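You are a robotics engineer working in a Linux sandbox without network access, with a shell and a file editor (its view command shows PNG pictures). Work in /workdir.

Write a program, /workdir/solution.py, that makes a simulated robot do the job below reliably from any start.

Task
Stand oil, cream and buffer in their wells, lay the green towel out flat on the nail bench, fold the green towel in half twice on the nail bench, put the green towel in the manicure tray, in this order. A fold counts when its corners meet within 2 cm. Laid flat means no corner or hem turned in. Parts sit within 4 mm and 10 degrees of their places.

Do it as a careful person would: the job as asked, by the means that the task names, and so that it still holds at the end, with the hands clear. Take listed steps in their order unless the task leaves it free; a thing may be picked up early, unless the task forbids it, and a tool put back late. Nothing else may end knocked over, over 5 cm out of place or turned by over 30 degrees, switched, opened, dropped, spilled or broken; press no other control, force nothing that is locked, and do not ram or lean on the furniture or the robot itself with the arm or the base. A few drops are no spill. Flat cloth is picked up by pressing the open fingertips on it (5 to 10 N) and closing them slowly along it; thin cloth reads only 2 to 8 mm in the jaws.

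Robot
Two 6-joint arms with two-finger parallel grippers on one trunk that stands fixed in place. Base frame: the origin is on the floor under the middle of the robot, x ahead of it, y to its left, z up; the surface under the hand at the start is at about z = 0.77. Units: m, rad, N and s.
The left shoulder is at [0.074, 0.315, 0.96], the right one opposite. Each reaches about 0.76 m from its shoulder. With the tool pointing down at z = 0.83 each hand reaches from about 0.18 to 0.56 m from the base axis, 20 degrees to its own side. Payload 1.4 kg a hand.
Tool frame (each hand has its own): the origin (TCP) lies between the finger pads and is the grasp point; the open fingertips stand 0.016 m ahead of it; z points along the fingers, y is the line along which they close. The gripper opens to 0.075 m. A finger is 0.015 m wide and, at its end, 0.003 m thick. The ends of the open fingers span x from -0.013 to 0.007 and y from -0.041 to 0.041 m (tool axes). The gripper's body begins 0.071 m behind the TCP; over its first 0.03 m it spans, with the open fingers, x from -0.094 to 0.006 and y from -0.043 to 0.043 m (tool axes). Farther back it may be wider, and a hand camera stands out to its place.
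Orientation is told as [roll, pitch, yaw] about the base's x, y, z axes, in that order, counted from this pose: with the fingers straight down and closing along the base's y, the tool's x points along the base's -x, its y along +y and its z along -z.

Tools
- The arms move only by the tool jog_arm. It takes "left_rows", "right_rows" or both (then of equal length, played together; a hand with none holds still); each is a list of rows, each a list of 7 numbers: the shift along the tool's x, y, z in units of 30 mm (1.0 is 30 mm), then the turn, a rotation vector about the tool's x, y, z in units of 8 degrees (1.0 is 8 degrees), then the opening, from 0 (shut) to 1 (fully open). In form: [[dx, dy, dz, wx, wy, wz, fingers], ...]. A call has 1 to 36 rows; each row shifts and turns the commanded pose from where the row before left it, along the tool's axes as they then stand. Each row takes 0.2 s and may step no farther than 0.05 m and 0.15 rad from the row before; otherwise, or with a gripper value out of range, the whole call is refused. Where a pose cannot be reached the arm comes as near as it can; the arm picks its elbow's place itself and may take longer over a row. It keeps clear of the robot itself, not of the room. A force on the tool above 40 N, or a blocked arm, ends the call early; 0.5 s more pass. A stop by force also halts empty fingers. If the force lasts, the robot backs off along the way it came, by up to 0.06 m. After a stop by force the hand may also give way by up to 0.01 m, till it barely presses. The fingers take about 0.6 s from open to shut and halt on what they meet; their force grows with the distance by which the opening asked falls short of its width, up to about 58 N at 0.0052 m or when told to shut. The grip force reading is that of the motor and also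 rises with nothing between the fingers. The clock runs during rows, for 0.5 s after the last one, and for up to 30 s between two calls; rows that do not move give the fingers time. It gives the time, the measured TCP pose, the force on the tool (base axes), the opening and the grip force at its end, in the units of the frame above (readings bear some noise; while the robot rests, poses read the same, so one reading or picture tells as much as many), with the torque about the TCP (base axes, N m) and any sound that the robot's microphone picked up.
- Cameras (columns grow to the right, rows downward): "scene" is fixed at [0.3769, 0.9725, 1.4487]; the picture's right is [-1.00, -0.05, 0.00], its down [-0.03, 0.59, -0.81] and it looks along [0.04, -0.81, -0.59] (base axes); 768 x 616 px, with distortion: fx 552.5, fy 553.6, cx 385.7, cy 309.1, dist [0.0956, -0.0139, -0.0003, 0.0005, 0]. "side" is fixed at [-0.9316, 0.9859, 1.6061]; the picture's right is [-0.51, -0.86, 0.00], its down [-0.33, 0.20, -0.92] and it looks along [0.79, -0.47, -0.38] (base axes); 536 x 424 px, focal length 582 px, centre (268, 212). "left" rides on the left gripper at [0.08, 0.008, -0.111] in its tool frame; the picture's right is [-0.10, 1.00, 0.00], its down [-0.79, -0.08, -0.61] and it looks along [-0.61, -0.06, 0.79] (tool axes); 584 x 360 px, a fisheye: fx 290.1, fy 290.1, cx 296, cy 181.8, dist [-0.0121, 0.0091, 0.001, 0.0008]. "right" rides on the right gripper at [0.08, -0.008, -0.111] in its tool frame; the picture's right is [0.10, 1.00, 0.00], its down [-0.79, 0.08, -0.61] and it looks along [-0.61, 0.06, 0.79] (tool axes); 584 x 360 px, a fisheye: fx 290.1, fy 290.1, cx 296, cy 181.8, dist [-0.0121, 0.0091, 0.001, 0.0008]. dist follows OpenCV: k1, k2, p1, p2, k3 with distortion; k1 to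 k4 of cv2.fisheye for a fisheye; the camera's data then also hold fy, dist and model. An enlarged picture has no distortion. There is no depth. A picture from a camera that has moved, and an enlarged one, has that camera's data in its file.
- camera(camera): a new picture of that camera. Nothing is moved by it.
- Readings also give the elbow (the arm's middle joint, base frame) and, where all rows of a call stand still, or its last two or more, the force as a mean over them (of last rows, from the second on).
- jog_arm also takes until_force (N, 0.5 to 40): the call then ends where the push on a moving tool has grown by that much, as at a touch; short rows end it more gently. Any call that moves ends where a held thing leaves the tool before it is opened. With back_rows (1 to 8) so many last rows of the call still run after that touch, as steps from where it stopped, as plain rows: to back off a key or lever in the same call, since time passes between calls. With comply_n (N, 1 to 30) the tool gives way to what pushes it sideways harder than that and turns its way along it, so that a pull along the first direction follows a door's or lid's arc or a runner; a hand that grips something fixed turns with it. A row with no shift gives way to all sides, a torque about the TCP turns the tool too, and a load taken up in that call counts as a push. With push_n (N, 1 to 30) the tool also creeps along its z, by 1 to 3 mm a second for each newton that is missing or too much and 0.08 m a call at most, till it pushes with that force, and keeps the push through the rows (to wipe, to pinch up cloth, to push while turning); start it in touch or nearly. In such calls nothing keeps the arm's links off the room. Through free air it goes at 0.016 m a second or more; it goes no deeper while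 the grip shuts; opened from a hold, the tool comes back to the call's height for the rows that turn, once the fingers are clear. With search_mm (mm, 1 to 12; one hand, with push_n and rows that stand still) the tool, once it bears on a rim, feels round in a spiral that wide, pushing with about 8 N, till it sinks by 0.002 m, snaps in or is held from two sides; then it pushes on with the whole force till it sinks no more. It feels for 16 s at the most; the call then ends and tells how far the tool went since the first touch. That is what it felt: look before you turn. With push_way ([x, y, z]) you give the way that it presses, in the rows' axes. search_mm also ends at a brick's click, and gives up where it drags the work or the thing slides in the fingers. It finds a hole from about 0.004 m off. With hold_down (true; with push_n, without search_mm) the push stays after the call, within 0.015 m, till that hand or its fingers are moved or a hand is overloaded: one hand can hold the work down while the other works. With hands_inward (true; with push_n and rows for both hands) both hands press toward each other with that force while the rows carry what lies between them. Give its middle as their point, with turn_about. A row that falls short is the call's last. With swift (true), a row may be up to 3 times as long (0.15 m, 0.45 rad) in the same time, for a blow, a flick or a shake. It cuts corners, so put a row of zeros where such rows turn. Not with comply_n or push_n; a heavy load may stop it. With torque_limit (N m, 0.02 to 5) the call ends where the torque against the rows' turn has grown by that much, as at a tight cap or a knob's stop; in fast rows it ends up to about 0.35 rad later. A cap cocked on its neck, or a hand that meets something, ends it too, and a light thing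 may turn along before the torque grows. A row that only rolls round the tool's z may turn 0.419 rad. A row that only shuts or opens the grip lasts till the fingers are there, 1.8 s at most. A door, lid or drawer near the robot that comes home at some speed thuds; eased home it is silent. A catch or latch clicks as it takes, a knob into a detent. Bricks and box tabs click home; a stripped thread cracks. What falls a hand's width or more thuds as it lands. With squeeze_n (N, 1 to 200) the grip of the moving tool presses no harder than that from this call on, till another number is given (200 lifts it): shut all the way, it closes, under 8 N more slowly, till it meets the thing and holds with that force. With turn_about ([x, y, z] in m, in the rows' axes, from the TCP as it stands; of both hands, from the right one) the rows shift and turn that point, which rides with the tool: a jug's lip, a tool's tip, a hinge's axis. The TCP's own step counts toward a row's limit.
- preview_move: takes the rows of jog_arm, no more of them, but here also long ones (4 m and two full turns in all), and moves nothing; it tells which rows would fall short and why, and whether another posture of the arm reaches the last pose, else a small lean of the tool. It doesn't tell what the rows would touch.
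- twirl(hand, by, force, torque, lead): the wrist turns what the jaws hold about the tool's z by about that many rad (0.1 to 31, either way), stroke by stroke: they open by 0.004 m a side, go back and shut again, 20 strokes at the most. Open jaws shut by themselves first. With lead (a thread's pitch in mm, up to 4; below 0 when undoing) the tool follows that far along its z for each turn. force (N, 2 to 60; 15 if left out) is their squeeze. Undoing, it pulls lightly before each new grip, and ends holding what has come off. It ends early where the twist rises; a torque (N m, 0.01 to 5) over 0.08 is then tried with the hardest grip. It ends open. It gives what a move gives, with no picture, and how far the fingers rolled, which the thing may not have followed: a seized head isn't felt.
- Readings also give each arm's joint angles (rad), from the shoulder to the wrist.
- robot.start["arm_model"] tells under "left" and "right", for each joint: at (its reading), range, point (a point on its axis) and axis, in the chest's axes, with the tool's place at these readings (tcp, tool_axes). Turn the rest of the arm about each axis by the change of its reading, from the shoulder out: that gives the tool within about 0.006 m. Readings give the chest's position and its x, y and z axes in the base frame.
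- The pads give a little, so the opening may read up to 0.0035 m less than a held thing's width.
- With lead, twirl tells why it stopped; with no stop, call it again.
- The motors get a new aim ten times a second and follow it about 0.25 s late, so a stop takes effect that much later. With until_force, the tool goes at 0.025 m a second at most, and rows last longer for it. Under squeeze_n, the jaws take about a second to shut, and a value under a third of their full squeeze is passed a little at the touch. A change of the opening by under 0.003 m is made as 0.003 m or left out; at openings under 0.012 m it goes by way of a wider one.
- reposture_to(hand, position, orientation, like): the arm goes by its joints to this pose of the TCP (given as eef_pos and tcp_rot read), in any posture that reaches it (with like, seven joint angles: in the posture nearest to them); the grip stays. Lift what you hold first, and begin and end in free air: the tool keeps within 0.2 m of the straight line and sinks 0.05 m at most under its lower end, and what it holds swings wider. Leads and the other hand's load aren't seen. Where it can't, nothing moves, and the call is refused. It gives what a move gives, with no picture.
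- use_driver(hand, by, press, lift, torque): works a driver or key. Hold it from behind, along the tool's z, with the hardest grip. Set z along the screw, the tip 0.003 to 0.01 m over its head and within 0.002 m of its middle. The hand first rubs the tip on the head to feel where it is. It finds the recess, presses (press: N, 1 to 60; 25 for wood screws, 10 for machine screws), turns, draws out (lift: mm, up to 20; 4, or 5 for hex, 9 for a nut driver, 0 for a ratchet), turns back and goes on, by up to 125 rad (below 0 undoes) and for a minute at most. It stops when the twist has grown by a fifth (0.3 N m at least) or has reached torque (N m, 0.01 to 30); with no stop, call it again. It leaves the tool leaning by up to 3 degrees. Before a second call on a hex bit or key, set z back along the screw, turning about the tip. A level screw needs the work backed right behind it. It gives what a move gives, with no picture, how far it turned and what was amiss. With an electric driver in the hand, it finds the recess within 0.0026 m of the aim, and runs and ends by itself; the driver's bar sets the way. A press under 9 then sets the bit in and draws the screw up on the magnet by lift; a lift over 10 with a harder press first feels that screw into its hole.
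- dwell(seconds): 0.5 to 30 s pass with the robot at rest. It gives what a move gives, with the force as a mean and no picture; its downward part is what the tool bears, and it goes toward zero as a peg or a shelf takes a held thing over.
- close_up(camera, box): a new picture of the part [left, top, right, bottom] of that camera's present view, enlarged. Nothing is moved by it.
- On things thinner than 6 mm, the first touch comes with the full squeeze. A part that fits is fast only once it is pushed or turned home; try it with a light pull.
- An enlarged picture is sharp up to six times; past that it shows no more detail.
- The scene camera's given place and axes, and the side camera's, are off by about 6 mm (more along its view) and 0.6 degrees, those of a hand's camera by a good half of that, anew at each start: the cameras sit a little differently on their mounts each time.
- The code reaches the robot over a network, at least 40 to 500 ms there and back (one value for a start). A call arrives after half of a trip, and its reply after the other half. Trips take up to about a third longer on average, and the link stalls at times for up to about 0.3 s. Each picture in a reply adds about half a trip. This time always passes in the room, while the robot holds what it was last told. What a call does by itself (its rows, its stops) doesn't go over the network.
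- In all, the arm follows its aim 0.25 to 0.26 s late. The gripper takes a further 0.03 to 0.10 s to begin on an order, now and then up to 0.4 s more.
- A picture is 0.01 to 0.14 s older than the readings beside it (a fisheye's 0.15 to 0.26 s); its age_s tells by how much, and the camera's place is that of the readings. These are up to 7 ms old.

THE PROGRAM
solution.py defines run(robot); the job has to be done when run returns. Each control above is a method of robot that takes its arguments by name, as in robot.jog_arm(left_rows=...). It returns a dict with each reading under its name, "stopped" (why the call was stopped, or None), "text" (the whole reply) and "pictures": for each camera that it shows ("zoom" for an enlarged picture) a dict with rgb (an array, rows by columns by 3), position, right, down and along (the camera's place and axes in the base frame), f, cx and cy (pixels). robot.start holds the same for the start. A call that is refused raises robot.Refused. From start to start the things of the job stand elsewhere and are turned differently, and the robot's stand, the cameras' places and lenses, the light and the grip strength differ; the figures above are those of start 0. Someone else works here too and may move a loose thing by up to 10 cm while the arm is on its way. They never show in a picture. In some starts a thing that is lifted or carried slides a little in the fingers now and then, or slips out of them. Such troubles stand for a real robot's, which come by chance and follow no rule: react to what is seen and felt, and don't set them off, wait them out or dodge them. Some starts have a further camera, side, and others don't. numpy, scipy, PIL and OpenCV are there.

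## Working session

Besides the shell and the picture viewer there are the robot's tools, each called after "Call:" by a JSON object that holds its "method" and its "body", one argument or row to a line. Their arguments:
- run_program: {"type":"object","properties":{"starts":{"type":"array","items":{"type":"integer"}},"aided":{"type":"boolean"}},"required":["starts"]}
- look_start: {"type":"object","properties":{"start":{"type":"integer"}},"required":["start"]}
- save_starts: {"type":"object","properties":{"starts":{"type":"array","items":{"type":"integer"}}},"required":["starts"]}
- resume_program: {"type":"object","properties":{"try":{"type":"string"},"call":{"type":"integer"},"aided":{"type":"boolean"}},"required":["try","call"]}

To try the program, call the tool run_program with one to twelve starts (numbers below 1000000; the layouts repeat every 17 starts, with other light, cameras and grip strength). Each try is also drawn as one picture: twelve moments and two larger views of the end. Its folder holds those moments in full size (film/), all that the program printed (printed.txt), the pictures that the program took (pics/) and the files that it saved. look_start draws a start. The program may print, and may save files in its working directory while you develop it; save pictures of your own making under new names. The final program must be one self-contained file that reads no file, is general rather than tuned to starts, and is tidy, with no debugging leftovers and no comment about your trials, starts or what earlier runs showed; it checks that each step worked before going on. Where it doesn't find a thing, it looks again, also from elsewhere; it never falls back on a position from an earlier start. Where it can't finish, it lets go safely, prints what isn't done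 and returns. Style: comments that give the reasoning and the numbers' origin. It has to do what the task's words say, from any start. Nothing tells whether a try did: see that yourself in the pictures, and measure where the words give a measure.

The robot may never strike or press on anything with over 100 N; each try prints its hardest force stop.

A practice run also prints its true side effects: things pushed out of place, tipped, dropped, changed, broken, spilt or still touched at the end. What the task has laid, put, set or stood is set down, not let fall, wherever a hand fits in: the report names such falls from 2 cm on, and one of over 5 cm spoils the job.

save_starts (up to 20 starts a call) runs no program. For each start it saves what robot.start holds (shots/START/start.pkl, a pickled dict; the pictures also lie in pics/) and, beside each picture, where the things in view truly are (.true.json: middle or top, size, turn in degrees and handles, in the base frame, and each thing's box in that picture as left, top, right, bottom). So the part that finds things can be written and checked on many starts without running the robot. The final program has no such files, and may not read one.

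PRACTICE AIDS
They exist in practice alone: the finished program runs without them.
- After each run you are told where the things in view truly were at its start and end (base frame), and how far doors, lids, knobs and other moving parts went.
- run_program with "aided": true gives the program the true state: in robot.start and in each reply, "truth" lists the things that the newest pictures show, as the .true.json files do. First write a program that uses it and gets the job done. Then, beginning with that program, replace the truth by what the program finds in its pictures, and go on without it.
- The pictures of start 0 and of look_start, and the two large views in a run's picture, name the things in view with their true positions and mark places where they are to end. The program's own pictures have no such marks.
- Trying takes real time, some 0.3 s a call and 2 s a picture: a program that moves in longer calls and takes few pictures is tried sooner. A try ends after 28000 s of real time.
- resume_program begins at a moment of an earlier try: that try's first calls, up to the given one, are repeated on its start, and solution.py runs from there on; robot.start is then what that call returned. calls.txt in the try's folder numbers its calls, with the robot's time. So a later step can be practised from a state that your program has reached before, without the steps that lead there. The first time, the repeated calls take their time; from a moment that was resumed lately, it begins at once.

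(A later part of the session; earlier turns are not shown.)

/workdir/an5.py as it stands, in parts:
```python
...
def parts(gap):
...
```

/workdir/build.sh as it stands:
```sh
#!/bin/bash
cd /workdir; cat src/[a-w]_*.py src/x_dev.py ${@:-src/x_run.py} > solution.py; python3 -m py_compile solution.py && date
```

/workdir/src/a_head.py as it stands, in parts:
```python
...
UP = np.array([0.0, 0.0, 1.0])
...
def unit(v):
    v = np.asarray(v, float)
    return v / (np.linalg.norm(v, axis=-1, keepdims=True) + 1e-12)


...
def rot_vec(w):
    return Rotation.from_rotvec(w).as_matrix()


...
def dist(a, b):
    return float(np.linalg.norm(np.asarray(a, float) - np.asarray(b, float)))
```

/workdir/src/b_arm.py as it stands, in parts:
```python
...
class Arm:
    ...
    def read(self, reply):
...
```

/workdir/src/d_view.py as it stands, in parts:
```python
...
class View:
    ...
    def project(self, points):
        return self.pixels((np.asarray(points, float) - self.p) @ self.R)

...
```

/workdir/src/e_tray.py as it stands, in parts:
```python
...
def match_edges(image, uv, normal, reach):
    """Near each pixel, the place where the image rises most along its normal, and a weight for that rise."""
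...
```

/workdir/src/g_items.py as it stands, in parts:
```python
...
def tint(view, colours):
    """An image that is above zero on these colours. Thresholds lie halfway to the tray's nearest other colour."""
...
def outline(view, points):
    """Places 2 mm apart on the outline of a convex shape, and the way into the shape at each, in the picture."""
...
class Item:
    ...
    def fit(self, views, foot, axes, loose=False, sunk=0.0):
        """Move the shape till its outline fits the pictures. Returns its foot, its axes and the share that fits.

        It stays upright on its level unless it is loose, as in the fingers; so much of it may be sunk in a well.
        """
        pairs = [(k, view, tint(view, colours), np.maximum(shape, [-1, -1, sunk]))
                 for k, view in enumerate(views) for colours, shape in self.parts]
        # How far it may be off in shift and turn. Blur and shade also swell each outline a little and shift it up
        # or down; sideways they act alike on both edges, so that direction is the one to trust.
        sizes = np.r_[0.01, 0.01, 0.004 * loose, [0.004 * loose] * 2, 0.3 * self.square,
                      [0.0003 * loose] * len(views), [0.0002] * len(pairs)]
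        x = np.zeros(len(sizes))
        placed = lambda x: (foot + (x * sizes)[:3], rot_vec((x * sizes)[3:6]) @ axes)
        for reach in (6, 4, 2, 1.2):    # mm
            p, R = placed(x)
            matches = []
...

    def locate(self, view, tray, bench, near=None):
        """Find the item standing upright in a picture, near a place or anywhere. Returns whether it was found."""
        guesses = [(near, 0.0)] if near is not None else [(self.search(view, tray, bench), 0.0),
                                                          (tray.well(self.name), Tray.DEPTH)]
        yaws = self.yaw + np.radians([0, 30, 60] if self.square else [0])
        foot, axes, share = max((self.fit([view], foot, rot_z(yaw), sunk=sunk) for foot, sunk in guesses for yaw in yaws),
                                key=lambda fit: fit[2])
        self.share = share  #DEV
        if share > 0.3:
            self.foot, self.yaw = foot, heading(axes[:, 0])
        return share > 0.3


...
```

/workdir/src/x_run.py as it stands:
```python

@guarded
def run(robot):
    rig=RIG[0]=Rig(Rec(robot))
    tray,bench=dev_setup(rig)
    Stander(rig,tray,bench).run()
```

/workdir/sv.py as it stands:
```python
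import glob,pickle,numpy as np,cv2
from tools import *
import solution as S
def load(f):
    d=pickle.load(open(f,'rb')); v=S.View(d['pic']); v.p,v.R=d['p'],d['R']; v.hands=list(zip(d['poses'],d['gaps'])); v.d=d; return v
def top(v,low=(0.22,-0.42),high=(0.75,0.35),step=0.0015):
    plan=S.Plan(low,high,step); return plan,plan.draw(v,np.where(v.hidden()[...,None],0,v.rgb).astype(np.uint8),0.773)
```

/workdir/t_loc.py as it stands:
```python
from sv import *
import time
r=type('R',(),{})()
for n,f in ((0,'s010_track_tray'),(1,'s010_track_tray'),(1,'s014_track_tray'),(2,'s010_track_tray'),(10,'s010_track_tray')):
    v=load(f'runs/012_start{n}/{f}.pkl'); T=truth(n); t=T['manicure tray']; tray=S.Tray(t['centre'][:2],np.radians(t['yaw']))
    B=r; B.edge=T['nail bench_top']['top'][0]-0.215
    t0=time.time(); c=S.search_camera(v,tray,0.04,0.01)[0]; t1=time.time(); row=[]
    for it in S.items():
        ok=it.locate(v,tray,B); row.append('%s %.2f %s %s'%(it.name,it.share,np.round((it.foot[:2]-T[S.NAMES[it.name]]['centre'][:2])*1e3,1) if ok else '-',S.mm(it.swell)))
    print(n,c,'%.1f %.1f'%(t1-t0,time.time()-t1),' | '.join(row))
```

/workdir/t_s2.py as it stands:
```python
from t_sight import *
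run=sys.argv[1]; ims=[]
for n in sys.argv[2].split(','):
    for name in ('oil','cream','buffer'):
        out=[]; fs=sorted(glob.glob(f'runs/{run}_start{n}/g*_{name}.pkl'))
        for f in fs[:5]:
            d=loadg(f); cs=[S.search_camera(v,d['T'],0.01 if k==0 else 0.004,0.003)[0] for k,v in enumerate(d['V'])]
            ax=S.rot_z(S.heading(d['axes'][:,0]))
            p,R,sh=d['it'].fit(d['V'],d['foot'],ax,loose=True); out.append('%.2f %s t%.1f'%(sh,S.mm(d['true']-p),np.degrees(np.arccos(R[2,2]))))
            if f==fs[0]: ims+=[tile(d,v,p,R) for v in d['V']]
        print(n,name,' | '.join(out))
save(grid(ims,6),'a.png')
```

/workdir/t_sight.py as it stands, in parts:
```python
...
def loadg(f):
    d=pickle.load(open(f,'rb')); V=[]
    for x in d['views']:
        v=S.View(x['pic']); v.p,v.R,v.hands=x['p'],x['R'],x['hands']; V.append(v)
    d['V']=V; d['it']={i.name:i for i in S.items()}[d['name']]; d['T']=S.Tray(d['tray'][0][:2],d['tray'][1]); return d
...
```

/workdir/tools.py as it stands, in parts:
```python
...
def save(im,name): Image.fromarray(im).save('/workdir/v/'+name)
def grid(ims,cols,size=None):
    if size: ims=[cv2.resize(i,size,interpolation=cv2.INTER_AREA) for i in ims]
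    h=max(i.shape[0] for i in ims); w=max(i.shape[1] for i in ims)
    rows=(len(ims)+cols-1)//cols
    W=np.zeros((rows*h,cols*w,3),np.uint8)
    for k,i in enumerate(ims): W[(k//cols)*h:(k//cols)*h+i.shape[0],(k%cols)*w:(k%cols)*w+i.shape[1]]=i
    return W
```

View /workdir/v/a.png

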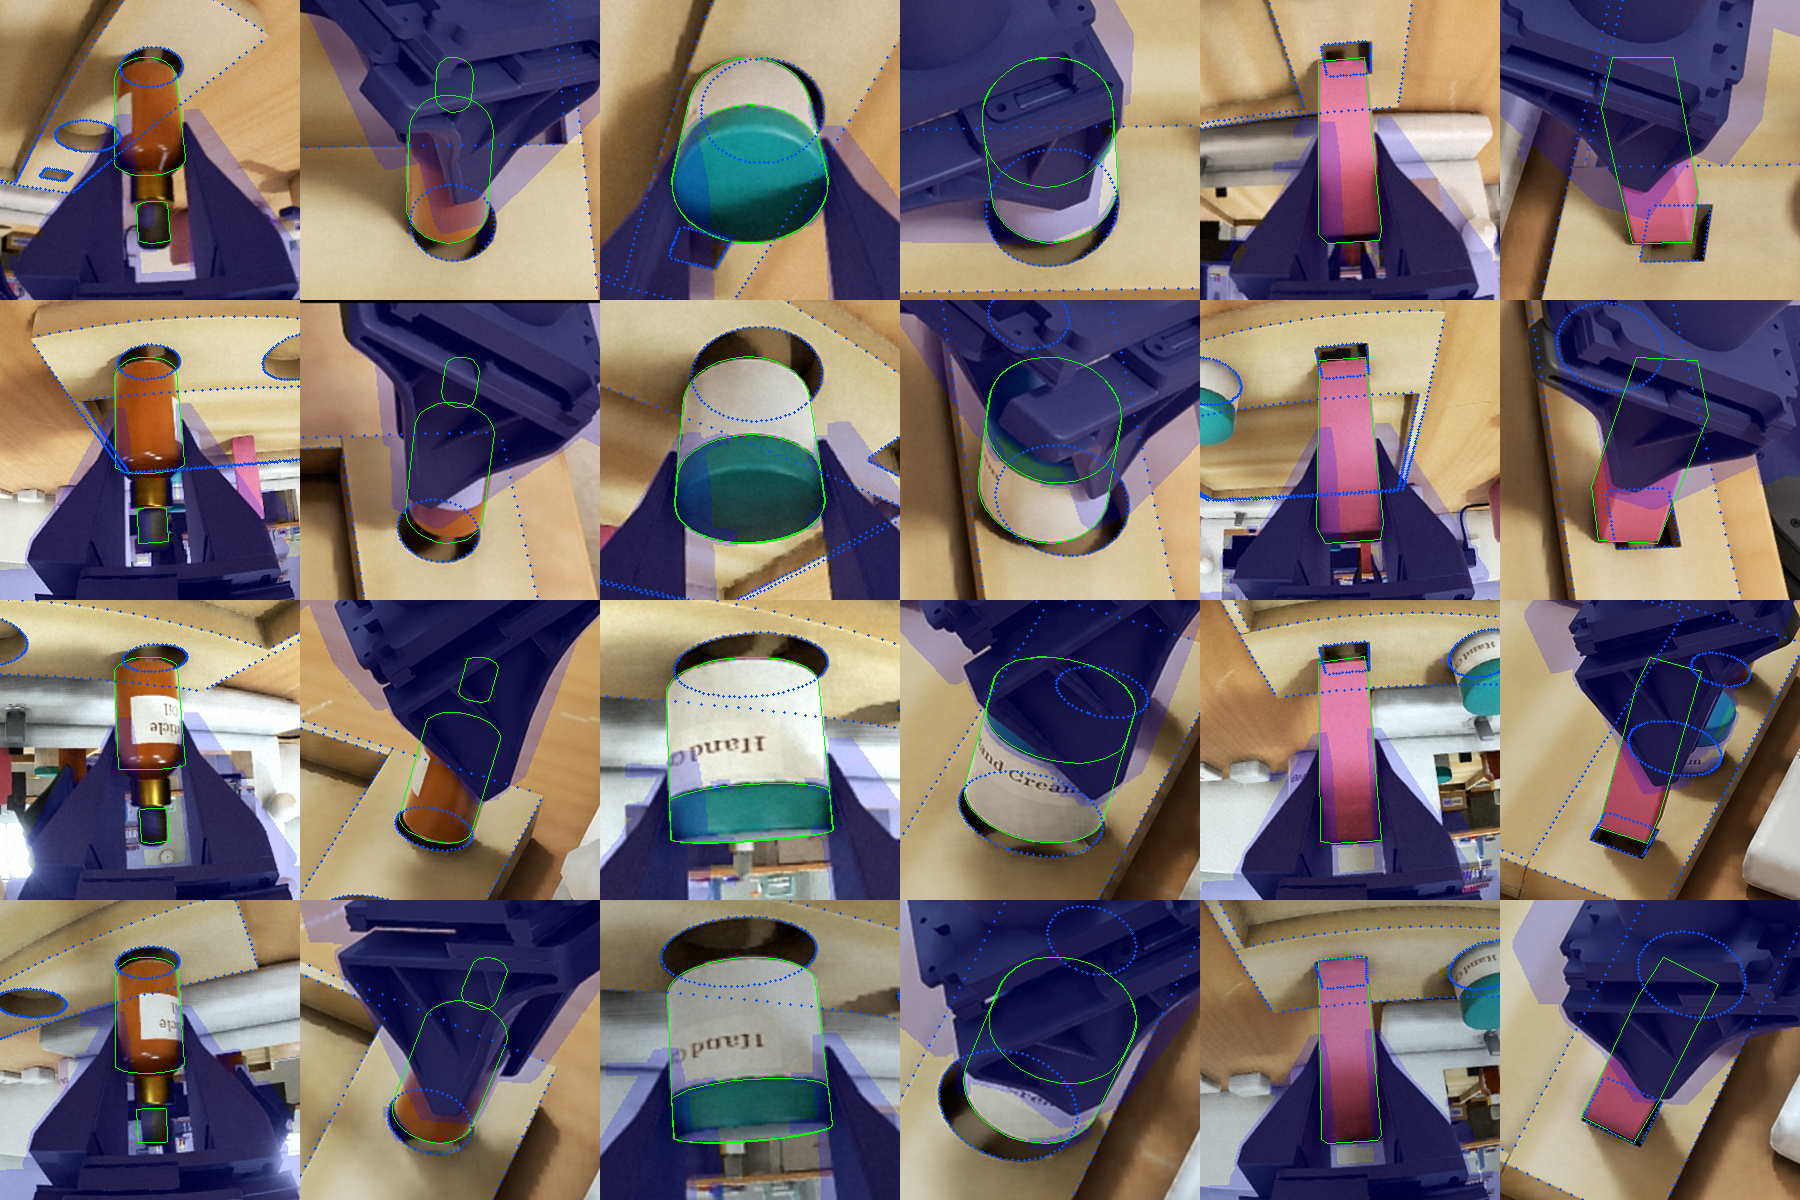

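```bash
cd /workdir && python3 - <<'E'
p='src/g_items.py'; s=open(p).read()
a=s.index('        # How far it may be off in shift and turn.'); b=s.index('    def locate(self')
s=s[:a]+'''        # How far it may be off in shift and turn. Blur and shade also swell each outline a little, and shift it up,
        # down and in depth; sideways they act alike on both edges, so that direction is the one to trust.
        sizes = np.r_[0.01, 0.01, 0.004 * loose, [0.01 * loose] * 2, 0.3 * self.square,
                      [0.0007 * loose, 0.002 * loose] * len(views), [0.0002] * len(pairs)]
        x = np.zeros(len(sizes))
        placed = lambda x: (foot + (x * sizes)[:3], rot_vec((x * sizes)[3:6]) @ axes)
        for reach in (6, 4, 2, 1.2):    # mm
            p, R = placed(x)
            matches = []
            for k, view, image, shape in pairs:
                pixel = 1000 * dist(view.p, p) / view.f[0]
                places, inward = outline(view, p + shape @ R.T)
                edge, weight = match_edges(image, view.project(places), inward, max(reach / pixel, 2))
                matches.append((k, view, (places - p) @ R, edge, inward * pixel, weight))
            weights, scale = np.concatenate([match[-1] for match in matches]), 0.25 * reach + 0.1

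            def misses(x):
                (p, R), (shifts, swells) = placed(x), np.split((x * sizes)[6:], [2 * len(views)])
                return np.concatenate([
                    np.sum((view.project(p + shifts[2 * k] * UP + shifts[2 * k + 1] * unit(p - view.p) + own @ R.T) - edge)
                           * inward, 1) - 1000 * swell for (k, view, own, edge, inward, _), swell in zip(matches, swells)])

            robust = lambda r: np.sign(r) * scale * np.sqrt(np.log1p((r / scale) ** 2))
            x = least_squares(lambda x: np.r_[weights * robust(misses(x)), x], x, max_nfev=15).x
        self.swell = (x * sizes)[6:]  #DEV
        return placed(x) + (np.mean((weights > 0.3) & (abs(misses(x)) < 0.8)),)

'''+s[b:]
open(p,'w').write(s)
E
./build.sh; python3 t_s2.py 013 0,1,2,10; python3 t_loc.py; python3 - <<'E'
from t_sight import *
ims=[]
for n,name in ((2,'oil'),(10,'oil'),(10,'cream')):
    d=loadg(sorted(glob.glob(f'runs/013_start{n}/g*_{name}.pkl'))[0])
    for v in d['V']:
        c=v.project(d['foot']+[0,0,0.025]).astype(int); sl=np.s_[max(c[1]-90,0):c[1]+90,max(c[0]-70,0):c[0]+70]
        t=S.tint(v,d['it'].parts[name=='cream'][0]); g=np.clip(np.nan_to_num(t,nan=-9)*250+128,0,255).astype(np.uint8)
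        ims+=[cv2.resize(v.rgb[sl],(280,360)),cv2.resize(np.dstack([g]*3)[sl],(280,360))]
save(grid(ims,6),'a.png')
E
```

```text
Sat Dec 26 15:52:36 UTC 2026
0 oil 0.32 [ 1.8  0.7 -0.1] t0.1 | 0.44 [-0.3  0.8  0.7] t0.1
0 cream 0.29 [ 0.7  0.4 -0.4] t0.3
0 buffer 0.53 [ 0.8 -0.2 -0.4] t0.2 | 0.48 [-0.1 -0.3 -0.6] t0.5 | 0.51 [ 0.7 -0.3  0.4] t0.2 | 0.50 [ 0.5 -0.5 -1.1] t0.2 | 0.44 [-0.4 -0.4 -0.7] t0.5
1 oil 0.36 [-2.4  0.7 -0.9] t0.1
1 cream 0.43 [0.6 0.5 0.4] t0.1
1 buffer 0.42 [-2.4  0.9 -1. ] t0.5 | 0.56 [-0.2  1.8  0.3] t0.3 | 0.54 [-1.8  1.   0.1] t0.6 | 0.51 [-1.1  1.   0.7] t0.6 | 0.53 [-0.4  1.4  0.3] t0.3
2 oil 0.25 [ 0.4 -1.3 -1.1] t0.1 | 0.26 [ 0.5 -1.8 -0.4] t0.1 | 0.25 [-0.1 -1.4 -0.5] t0.1 | 0.25 [ 0.9 -1.4 -0.4] t0.1 | 0.23 [ 0.5 -1.8 -0.4] t0.1
2 cream 0.37 [-0.2  0.1 -0.6] t0.1
2 buffer 0.54 [-0.1 -1.2 -0.3] t0.3 | 0.56 [ 0.6 -0.4  0.5] t0.5 | 0.54 [-0.2 -1.7  0.3] t0.3 | 0.56 [-0.7 -1.3  0.2] t0.6 | 0.55 [ 0.1 -1.9  0.4] t0.4
10 oil 0.23 [ 1.6  1.8 -2.5] t0.0 | 0.24 [-2.4  0.5 -1.7] t0.3
10 cream 0.26 [0.5 0.7 0.5] t0.2 | 0.24 [-0.3  1.7  0.2] t0.3 | 0.29 [0.1 1.3 0.1] t0.4
10 buffer 0.42 [ 0.7  1.2 -0.4] t0.2
0 485 0.2 1.5 oil 0.42 [ 0.7 -0.7] [ 0.  0. -0.  0.] | cream 0.88 [ 0.2 -1.5] [ 0.  0.  0. -0.] | buffer 0.90 [ 0.2 -0.4] [ 0.  0. -0.]
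1 508 0.2 1.5 oil 0.47 [-0.4 -1.2] [ 0.  0. -0.  0.] | cream 0.77 [ 0.  -1.5] [0. 0. 0. 0.] | buffer 0.86 [-0.4 -1. ] [ 0.  0. -0.]
1 474 0.2 1.5 oil 0.44 [-163.4 -163.6] [-0.   0.  -0.1 -0. ] | cream 0.79 [ 0.1 -1.6] [0. 0. 0. 0.] | buffer 0.81 [-0.4 -0.9] [ 0.  0. -0.]
2 481 0.4 1.5 oil 0.60 [-1.1  0.9] [ 0.  0. -0.  0.] | cream 0.58 [-0.4  0.1] [ 0.  0. -0.  0.] | buffer 0.71 [-0.3 -0.4] [0. 0. 0.]
10 499 0.4 1.5 oil 0.47 [-2.   0.3] [ 0.  0. -0.  0.] | cream 0.58 [-0.5  1.1] [ 0.  0.  0. -0.] | buffer 0.83 [-1.5  1.1] [ 0.  0. -0.]
```

View /workdir/v/a.png

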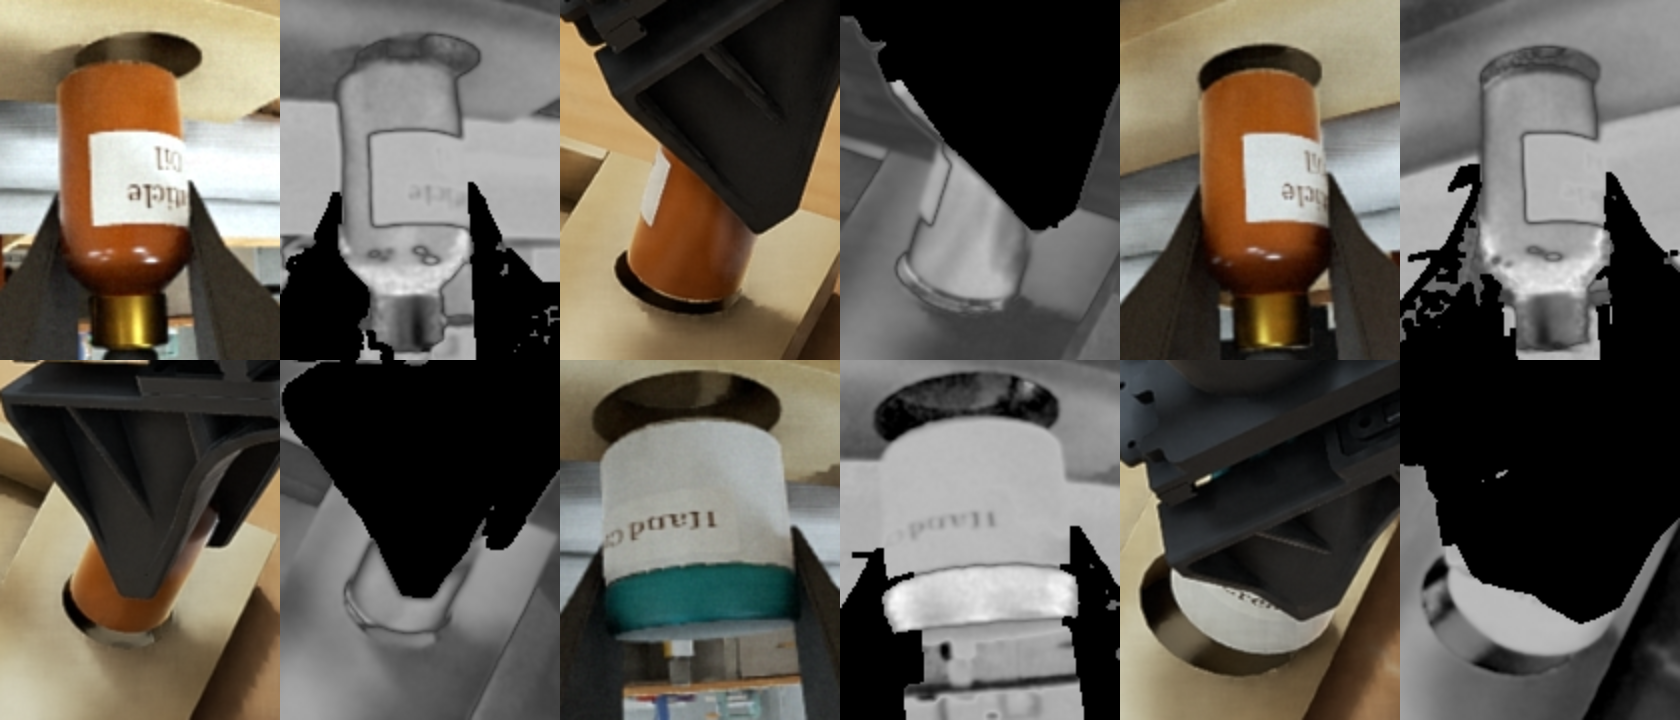

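```bash
cd /workdir && ls -la . src && cat build.sh && wc -l src/*.py && cat src/a_head.py src/b_arm.py
```

```text
.:
total 1904
drwxr-xr-x 10 agent agent    4096 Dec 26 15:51 .
drwxr-xr-x 22 root  root     4096 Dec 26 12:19 ..
drwxr-xr-x  2 agent agent    4096 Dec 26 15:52 __pycache__
-rw-r--r--  1 agent agent    1157 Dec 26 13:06 an1.py
-rw-r--r--  1 agent agent    1683 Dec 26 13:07 an2.py
-rw-r--r--  1 agent agent    1719 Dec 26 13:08 an3.py
-rw-r--r--  1 agent agent    1263 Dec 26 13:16 an4.py
-rw-r--r--  1 agent agent    1312 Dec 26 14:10 an5.py
-rw-r--r--  1 agent agent     903 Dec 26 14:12 an6.py
-rwxr-xr-x  1 agent agent     133 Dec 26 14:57 build.sh
drwxrwxrwx  2 agent agent    4096 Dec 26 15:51 cache
-rw-r--r--  1 agent agent    3438 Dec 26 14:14 fake.py
-rw-r--r--  1 agent agent 1740651 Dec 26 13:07 fit1.pkl
-rw-r--r--  1 agent agent     564 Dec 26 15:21 lg.py
drwxr-xr-x  2 agent agent    4096 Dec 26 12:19 pics
drwxr-xr-x 47 agent agent    4096 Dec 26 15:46 runs
-rw-r--r--  1 agent agent     952 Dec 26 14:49 rv.py
drwxr-xr-x 31 agent agent    4096 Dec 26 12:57 shots
-rw-r--r--  1 agent agent     559 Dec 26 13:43 showsn.py
-rw-r--r--  1 agent agent   83033 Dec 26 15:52 solution.py
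drwxr-xr-x  2 agent agent    4096 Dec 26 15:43 src
drwxr-xr-x  3 agent agent    4096 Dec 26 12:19 start0
-rw-r--r--  1 agent agent     399 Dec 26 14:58 sv.py
-rw-r--r--  1 agent agent    1331 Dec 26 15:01 t_items.py
-rw-r--r--  1 agent agent     699 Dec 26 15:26 t_loc.py
-rw-r--r--  1 agent agent     659 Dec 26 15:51 t_s2.py
-rw-r--r--  1 agent agent     867 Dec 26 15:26 t_shape.py
-rw-r--r--  1 agent agent    1240 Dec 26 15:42 t_sight.py
-rw-r--r--  1 agent agent    1414 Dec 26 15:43 t_tray.py
-rw-r--r--  1 agent agent    2007 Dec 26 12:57 tools.py
drwxr-xr-x  2 agent agent    4096 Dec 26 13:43 v

src:
total 148
drwxr-xr-x  2 agent agent  4096 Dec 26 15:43 .
drwxr-xr-x 10 agent agent  4096 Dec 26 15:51 ..
-rw-r--r--  1 agent agent  1899 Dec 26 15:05 a_head.py
-rw-r--r--  1 agent agent 11449 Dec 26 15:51 b_arm.py
-rw-r--r--  1 agent agent  9643 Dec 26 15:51 c_rig.py
-rw-r--r--  1 agent agent  5390 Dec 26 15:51 d_view.py
-rw-r--r--  1 agent agent  8778 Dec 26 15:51 e_tray.py
-rw-r--r--  1 agent agent  6040 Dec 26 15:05 f_cal.py
-rw-r--r--  1 agent agent  2161 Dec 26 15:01 g_bench.py
-rw-r--r--  1 agent agent 17594 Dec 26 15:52 g_items.py
-rw-r--r--  1 agent agent  4236 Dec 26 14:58 h_cloth.py
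-rw-r--r--  1 agent agent  9416 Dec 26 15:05 i_pinch.py
-rw-r--r--  1 agent agent  1091 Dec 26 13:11 x_arm.py
-rw-r--r--  1 agent agent  6306 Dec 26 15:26 x_dev.py
-rw-r--r--  1 agent agent  2123 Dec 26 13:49 x_exp.py
-rw-r--r--  1 agent agent  1102 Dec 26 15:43 x_fr.py
-rw-r--r--  1 agent agent  2912 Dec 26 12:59 x_lib.py
-rw-r--r--  1 agent agent     0 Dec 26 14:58 x_none.py
-rw-r--r--  1 agent agent   720 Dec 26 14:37 x_p1.py
-rw-r--r--  1 agent agent   121 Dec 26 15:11 x_run.py
-rw-r--r--  1 agent agent  4713 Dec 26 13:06 x_vis.py
#!/bin/bash
cd /workdir; cat src/[a-w]_*.py src/x_dev.py ${@:-src/x_run.py} > solution.py; python3 -m py_compile solution.py && date
   77 src/a_head.py
  225 src/b_arm.py
  186 src/c_rig.py
  115 src/d_view.py
  169 src/e_tray.py
  114 src/f_cal.py
   37 src/g_bench.py
  298 src/g_items.py
   75 src/h_cloth.py
  168 src/i_pinch.py
   20 src/x_arm.py
  114 src/x_dev.py
   39 src/x_exp.py
   19 src/x_fr.py
   52 src/x_lib.py
    0 src/x_none.py
   12 src/x_p1.py
    6 src/x_run.py
   77 src/x_vis.py
 1803 total
"""Stand oil, cream and buffer in their wells; lay the green towel flat, fold it twice, put it in the tray."""
import copy
import itertools

import cv2
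import numpy as np
from scipy import ndimage
from scipy.optimize import least_squares
from scipy.spatial.transform import Rotation

BENCH_Z = 0.77      # the task's height of the bench; the calibration makes it exact
UP = np.array([0.0, 0.0, 1.0])
DOWN = np.diag([-1.0, 1.0, -1.0])   # the tool's axes at roll = pitch = yaw = 0
TIP = np.array([0.0, 0.0, 0.016])   # the fingertips, in the tool's axes
HANDS = ("left", "right")


class Trouble(Exception):
    """A step cannot be completed."""


class Lost(Trouble):
    """A thing is not where it should be, or no longer in the fingers: the step has to start afresh."""


def unit(v):
    v = np.asarray(v, float)
    return v / (np.linalg.norm(v, axis=-1, keepdims=True) + 1e-12)


def wrap(angle, period=2 * np.pi):
    return (angle + period / 2) % period - period / 2


def rot_x(a):
    c, s = np.cos(a), np.sin(a)
    return np.array([[1, 0, 0], [0, c, -s], [0, s, c]])


def rot_y(a):
    c, s = np.cos(a), np.sin(a)
    return np.array([[c, 0, s], [0, 1, 0], [-s, 0, c]])


def rot_z(a):
    c, s = np.cos(a), np.sin(a)
    return np.array([[c, -s, 0], [s, c, 0], [0, 0, 1]])


def rot_vec(w):
    return Rotation.from_rotvec(w).as_matrix()


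def vec_of(R):
    return Rotation.from_matrix(R).as_rotvec()


def aim(yaw=0.0, lean=0.0, roll=0.0):
    """Tool axes: rolled about the fingers' own line, leant away from the camera's side, then yawed."""
    return rot_z(yaw) @ rot_y(-lean) @ rot_z(roll) @ DOWN


def at(xy, z):
    return np.array([xy[0], xy[1], z], float)


def heading(v):
    return np.arctan2(v[1], v[0])


def way(angle):
    return np.array([np.cos(angle), np.sin(angle)])


def dist(a, b):
    return float(np.linalg.norm(np.asarray(a, float) - np.asarray(b, float)))


# ---------------------------------------------------------------------------------------------- arms

class Chain:
    """Closed-form kinematics of one arm, with its sizes taken from the robot's own arm model.

    The joints are a turret, three parallel pitch joints, a side tilt and a roll whose axis meets the tilt's.
    Angles count from: arm plane ahead, upper arm upright, each link in line with the one before it.
    """

    USED = [0, 1, 3, 4, 5, 6]   # the model lists a seventh joint that does not move

    def __init__(self, model, chest):
        point = np.array(model["point"])[self.USED] + chest
        axis = unit(np.array(model["axis"])[self.USED])
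        tcp, R = np.array(model["tcp"]) + chest, np.array(model["tool_axes"]).T
        wrist = point[5] + axis[5] * np.dot(point[4] - point[5], axis[5])
        self.base = at(point[0], point[1][2])
        self.ahead = dist(point[1][:2], point[0][:2])
        self.links = [dist(point[1], point[2]), dist(point[2], point[3]), dist(point[3], wrist)]
        self.tcp = R.T @ (tcp - wrist)
        q = self.solve(tcp, R)
        self.sign = np.sign(np.sum(self.jacobian(q)[3:].T * axis, axis=1))
        self.zero = q - self.sign * np.array(model["at"])[self.USED]
        self.low, self.high = np.sort(self.sign[:, None] * np.array(model["range"])[self.USED]
                                      + self.zero[:, None], axis=1).T

    def angles(self, readings):
        return self.sign * np.array(readings)[self.USED] + self.zero

    def frames(self, q):
        """The joints' points from the turret to the wrist, and the axes of the last link and of the tool."""
        turret = rot_z(q[0])
        points = [self.base, self.base + turret[:, 0] * self.ahead]
        for length, pitch in zip(self.links, np.cumsum(q[1:4])):
            link = turret @ rot_y(pitch)
            points.append(points[-1] + link[:, 2] * length)
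        return points, link, link @ rot_x(q[4]) @ rot_z(q[5])

    def pose(self, q):
        points, _, R = self.frames(q)
        return points[-1] + R @ self.tcp, R

    def jacobian(self, q):
        points, link, R = self.frames(q)
        axes = np.array([UP, link[:, 1], link[:, 1], link[:, 1], link[:, 0], R[:, 2]])
        levers = points[-1] + R @ self.tcp - np.array(points + points[-1:])
        return np.vstack([np.cross(axes, levers).T, axes.T])

    def solve(self, p, R):
        """Elbow-up angles for a pose; beyond the reach the elbow's angle comes out negative."""
        wrist = p - R @ self.tcp - self.base
        turret = heading(wrist)
        M = rot_z(-turret) @ R
        pitch = np.arctan2(M[0, 2], M[2, 2]) % (2 * np.pi)
        N = rot_y(-pitch) @ M
        a, b, c = self.links
        x = np.hypot(wrist[0], wrist[1]) - self.ahead - c * np.sin(pitch)
        z = wrist[2] - c * np.cos(pitch)
        cos_elbow = (x * x + z * z - a * a - b * b) / (2 * a * b)
        elbow = np.arccos(max(cos_elbow, -1.0)) if cos_elbow <= 1 else 1 - cos_elbow
        shoulder = np.arctan2(x, z) - np.arctan2(b * np.sin(elbow), a + b * np.cos(elbow))
        return np.array([turret, shoulder, elbow, wrap(pitch - shoulder - elbow),
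                         np.arctan2(-N[1, 2], N[2, 2]), np.arctan2(-N[0, 1], N[0, 0])])


def hand_blocks(gap):
    """Corners (tool axes) of convex blocks round each finger, the body, the wrist and the camera.

    Sizes are the task's, with the fingers' taper and the camera's box taken from pictures.
    """
    finger = np.array([[0.007, 0, 0.016], [-0.013, 0, 0.016], [0.007, 0.004, 0.016], [-0.013, 0.004, 0.016],
                       [0, 0, -0.071], [-0.085, 0, -0.071], [-0.005, 0.03, -0.06], [-0.08, 0.03, -0.06]])
    boxes = [((0.006, -0.094), (-0.046, 0.046), (-0.071, -0.101)), ((-0.008, -0.08), (-0.036, 0.036), (-0.101, -0.2)),
             ((0.07, 0.092), (-0.018, 0.018), (-0.101, -0.123)), ((0.0, 0.07), (-0.012, 0.012), (-0.11, -0.125))]
    return ([(finger + [0, gap / 2, 0]) * [1, side, 1] for side in (-1, 1)]
            + [np.array(list(itertools.product(*box))) for box in boxes])


def hand_points(p, R, gap):
    """Points, a centimetre apart at the most, on all edges and diagonals of the hand's blocks."""
    first, second = np.triu_indices(8, 1)
    t = np.linspace(0, 1, 11)[:, None, None]
    return p + np.vstack([(t * b[first] + (1 - t) * b[second]).reshape(-1, 3) for b in hand_blocks(gap)]) @ R.T


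class Solid:
    """An upright obstacle: a rectangle of these half sides, rounded out by a radius, up to a top."""

    def __init__(self, xy, top, half=(0.0, 0.0), yaw=0.0, radius=0.0):
        self.xy, self.top, self.half, self.R, self.radius = np.array(xy[:2]), top, half, rot_z(yaw)[:2, :2], radius

    def distance(self, points):
        beside = np.maximum(abs((points[:, :2] - self.xy) @ self.R) - self.half, 0)
        return np.maximum(np.hypot(*beside.T) - self.radius, points[:, 2] - self.top).min()


def clearance(points, solids):
    return min((solid.distance(points) for solid in solids), default=1.0)


HAND = np.vstack(hand_blocks(0.075))
# The wrist's motor, from the wrist's point and in the last link's axes, as measured in pictures of the arm.
MOTOR = np.array(list(itertools.product((-0.105, 0.035), (-0.036, 0.036), (-0.04, 0.04))))


class Arm:
    """One arm: what it reads, where it truly is, and what it was last told.

    The readings differ from the truth by an offset in each joint and a shift of the whole arm, both found by
    calibrate(). Friction makes each joint rest a little behind its command, on the side it came from.
    """

    PLAY = np.array([5, 17, 18, 14, 12, 11]) * 1e-3     # rad: measured lag of each joint behind its command
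    SAG = np.array([0, 2, -5, 2, 0, 0]) * 1e-3          # rad: the part of that lag that gravity gives
    MARGIN = np.array([0.1, 0.1, 0.1, 0.05, 0.1, 0.06])  # rad kept from the joints' ends, room for the lead
    STRAIGHT = 0.25                                     # rad: a straighter elbow is too near the singularity

    def __init__(self, name, start):
        self.name = name
        self.side = 1 if name == "left" else -1
        self.chain = Chain(start["arm_model"][name], np.array(start["chest position"]))
        self.offset, self.shift = np.zeros(6), np.zeros(3)
        self.mount_turn, self.mount_shift = np.zeros(3), np.zeros(3)
        self.fence = np.array([9.0, 9.0])   # the near right corner (x, y) of the ground that the mirror takes
        self.sides = np.zeros(6)            # the side of its play on which each joint's command lies
        self.read(start)
        self.command = self.q.copy()
        self.grip = min(self.gap / 0.075, 1.0)

    def read(self, reply):
        self.reading = (np.array(reply[self.name + "_eef_pos"]),
                        Rotation.from_euler("xyz", reply[self.name + "_tcp_rot"]).as_matrix() @ DOWN)
        self.q = self.chain.angles(reply[self.name + "_joint angles"])
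        p, R = self.chain.pose(self.q)
        # The pose is read with more digits than the angles, so it refines them.
        miss = np.r_[self.reading[0] - p, 0.2 * vec_of(self.reading[1] @ R.T)]
        J = self.chain.jacobian(self.q) * np.array([1, 1, 1, 0.2, 0.2, 0.2])[:, None]
        self.q = self.q + np.linalg.solve(J.T @ J + 0.002 * np.eye(6), J.T @ miss)
        self.gap = reply[self.name + "_opening"]
        self.force = np.array(reply[self.name + "_contact_force"])

    def pose(self, q=None):
        """The true pose of the TCP."""
        p, R = self.chain.pose((self.q if q is None else q) + self.offset)
        return p + self.shift, R

    def solve(self, p, R):
        """The readings at which the TCP truly has this pose."""
        return self.chain.solve(np.asarray(p) - self.shift, R) - self.offset

    def trespass(self, q):
        """How far the hand or the wrist reaches over the fence, whose side slants so that paths can round it."""
        points, link, R = self.chain.frames(q + self.offset)
        body = points[-1] + self.shift + np.vstack([(self.chain.tcp + HAND) @ R.T, MOTOR @ link.T])
        return np.max(body[:, 0] - self.fence[0] - 2 * np.maximum(self.fence[1] - body[:, 1], 0))

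    def room(self, p, R):
        """How far (rad) the pose keeps from the joints' limits and the fence; negative if it is not to be had."""
        q = self.solve(p, R)
        joints = min(np.min(q - self.chain.low - self.MARGIN), np.min(self.chain.high - self.MARGIN - q),
                     q[2] - self.STRAIGHT)
        return joints if joints < 0 else min(joints, -5 * self.trespass(q))

    def outward(self, p):
        """The heading from the turret to a point: the yaw at which the arm reaches farthest."""
        return heading(np.asarray(p)[:2] - self.chain.base[:2])

    def least_lean(self, p, yaw, least=0.0, most=1.6):
        """The smallest lean at which the tool reaches p with this yaw, or None."""
        for lean in np.arange(least, most + 1e-6, 0.025):
            if self.room(p, aim(yaw, lean)) > 0.02:
                return lean
        return None

    def tool_at(self, tip, yaw, least=0.0):
        """Axes that bring the fingertips to a place, as upright as may be; the yaw gives way if it must."""
        out = self.outward(tip)
        for share in (1, 0.8, 0.6, 0.4, 0.2, 0):
            for lean in np.arange(least, 1.6, 0.025):
                R = aim(out + share * wrap(yaw - out), lean)
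                # Leant far over, the camera hangs lower than the fingertips.
                if self.room(tip - R @ TIP, R) > 0.02 and tip[2] + (R @ [0.092, 0, -0.117])[2] > BENCH_Z + 0.012:
                    return R
        raise Lost("a place is out of the %s arm's reach" % self.name)

    def view_of(self, xy, yaw):
        """A pose from which the hand's camera sees a place on the bench from 0.3 m above it."""
        for lean, ahead in itertools.product(np.arange(0, 1.0, 0.05), (0.36, 0.2)):
            R = aim(yaw, lean)
            # Up to 0.55 rad ahead of the fingers' own line, nothing of the hand is in the camera's way.
            p = at(xy[:2] - way(yaw) * 0.3 * np.tan(lean + ahead), BENCH_Z + 0.3) - R @ [0.08, 0, -0.111]
            if self.room(p, R) > 0.02:
                return p, R
        raise Lost("the %s hand cannot look there" % self.name)

    def yaw(self):
        return heading(self.pose()[1][:, 1]) - np.pi / 2

    def lean(self):
        return np.arccos(np.clip(-self.pose()[1][2, 2], -1, 1))

    def tip(self):
        p, R = self.pose()
        return p + R @ TIP

    def lead(self, path):
        """Commands for a path of angles: each joint is told to run ahead by its play, the way it moves."""
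        ahead = np.clip(self.command - self.q - self.SAG, -1.4 * self.PLAY, 1.4 * self.PLAY)
        before, commands = self.q, []
        for q in path:
            step = q - before
            goal = np.sign(step) * np.maximum(0.85 * self.PLAY, np.sign(step) * ahead)
            ahead = ahead + np.clip(goal - ahead, -8 * abs(step), 8 * abs(step))
            commands.append(self.limited(q + ahead + self.SAG))
            before = q
        return commands

    def limited(self, q):
        return np.clip(q, np.maximum(self.chain.low + 0.015, [-9, -9, 0.12, -9, -9, -9]), self.chain.high - 0.015)

    def row(self, q0, q1, grip):
        (p0, R0), (p1, R1) = self.chain.pose(q0), self.chain.pose(q1)
        return [*(R0.T @ (p1 - p0) / 0.03).tolist(), *(np.degrees(vec_of(R0.T @ R1)) / 8).tolist(), float(grip)]
```

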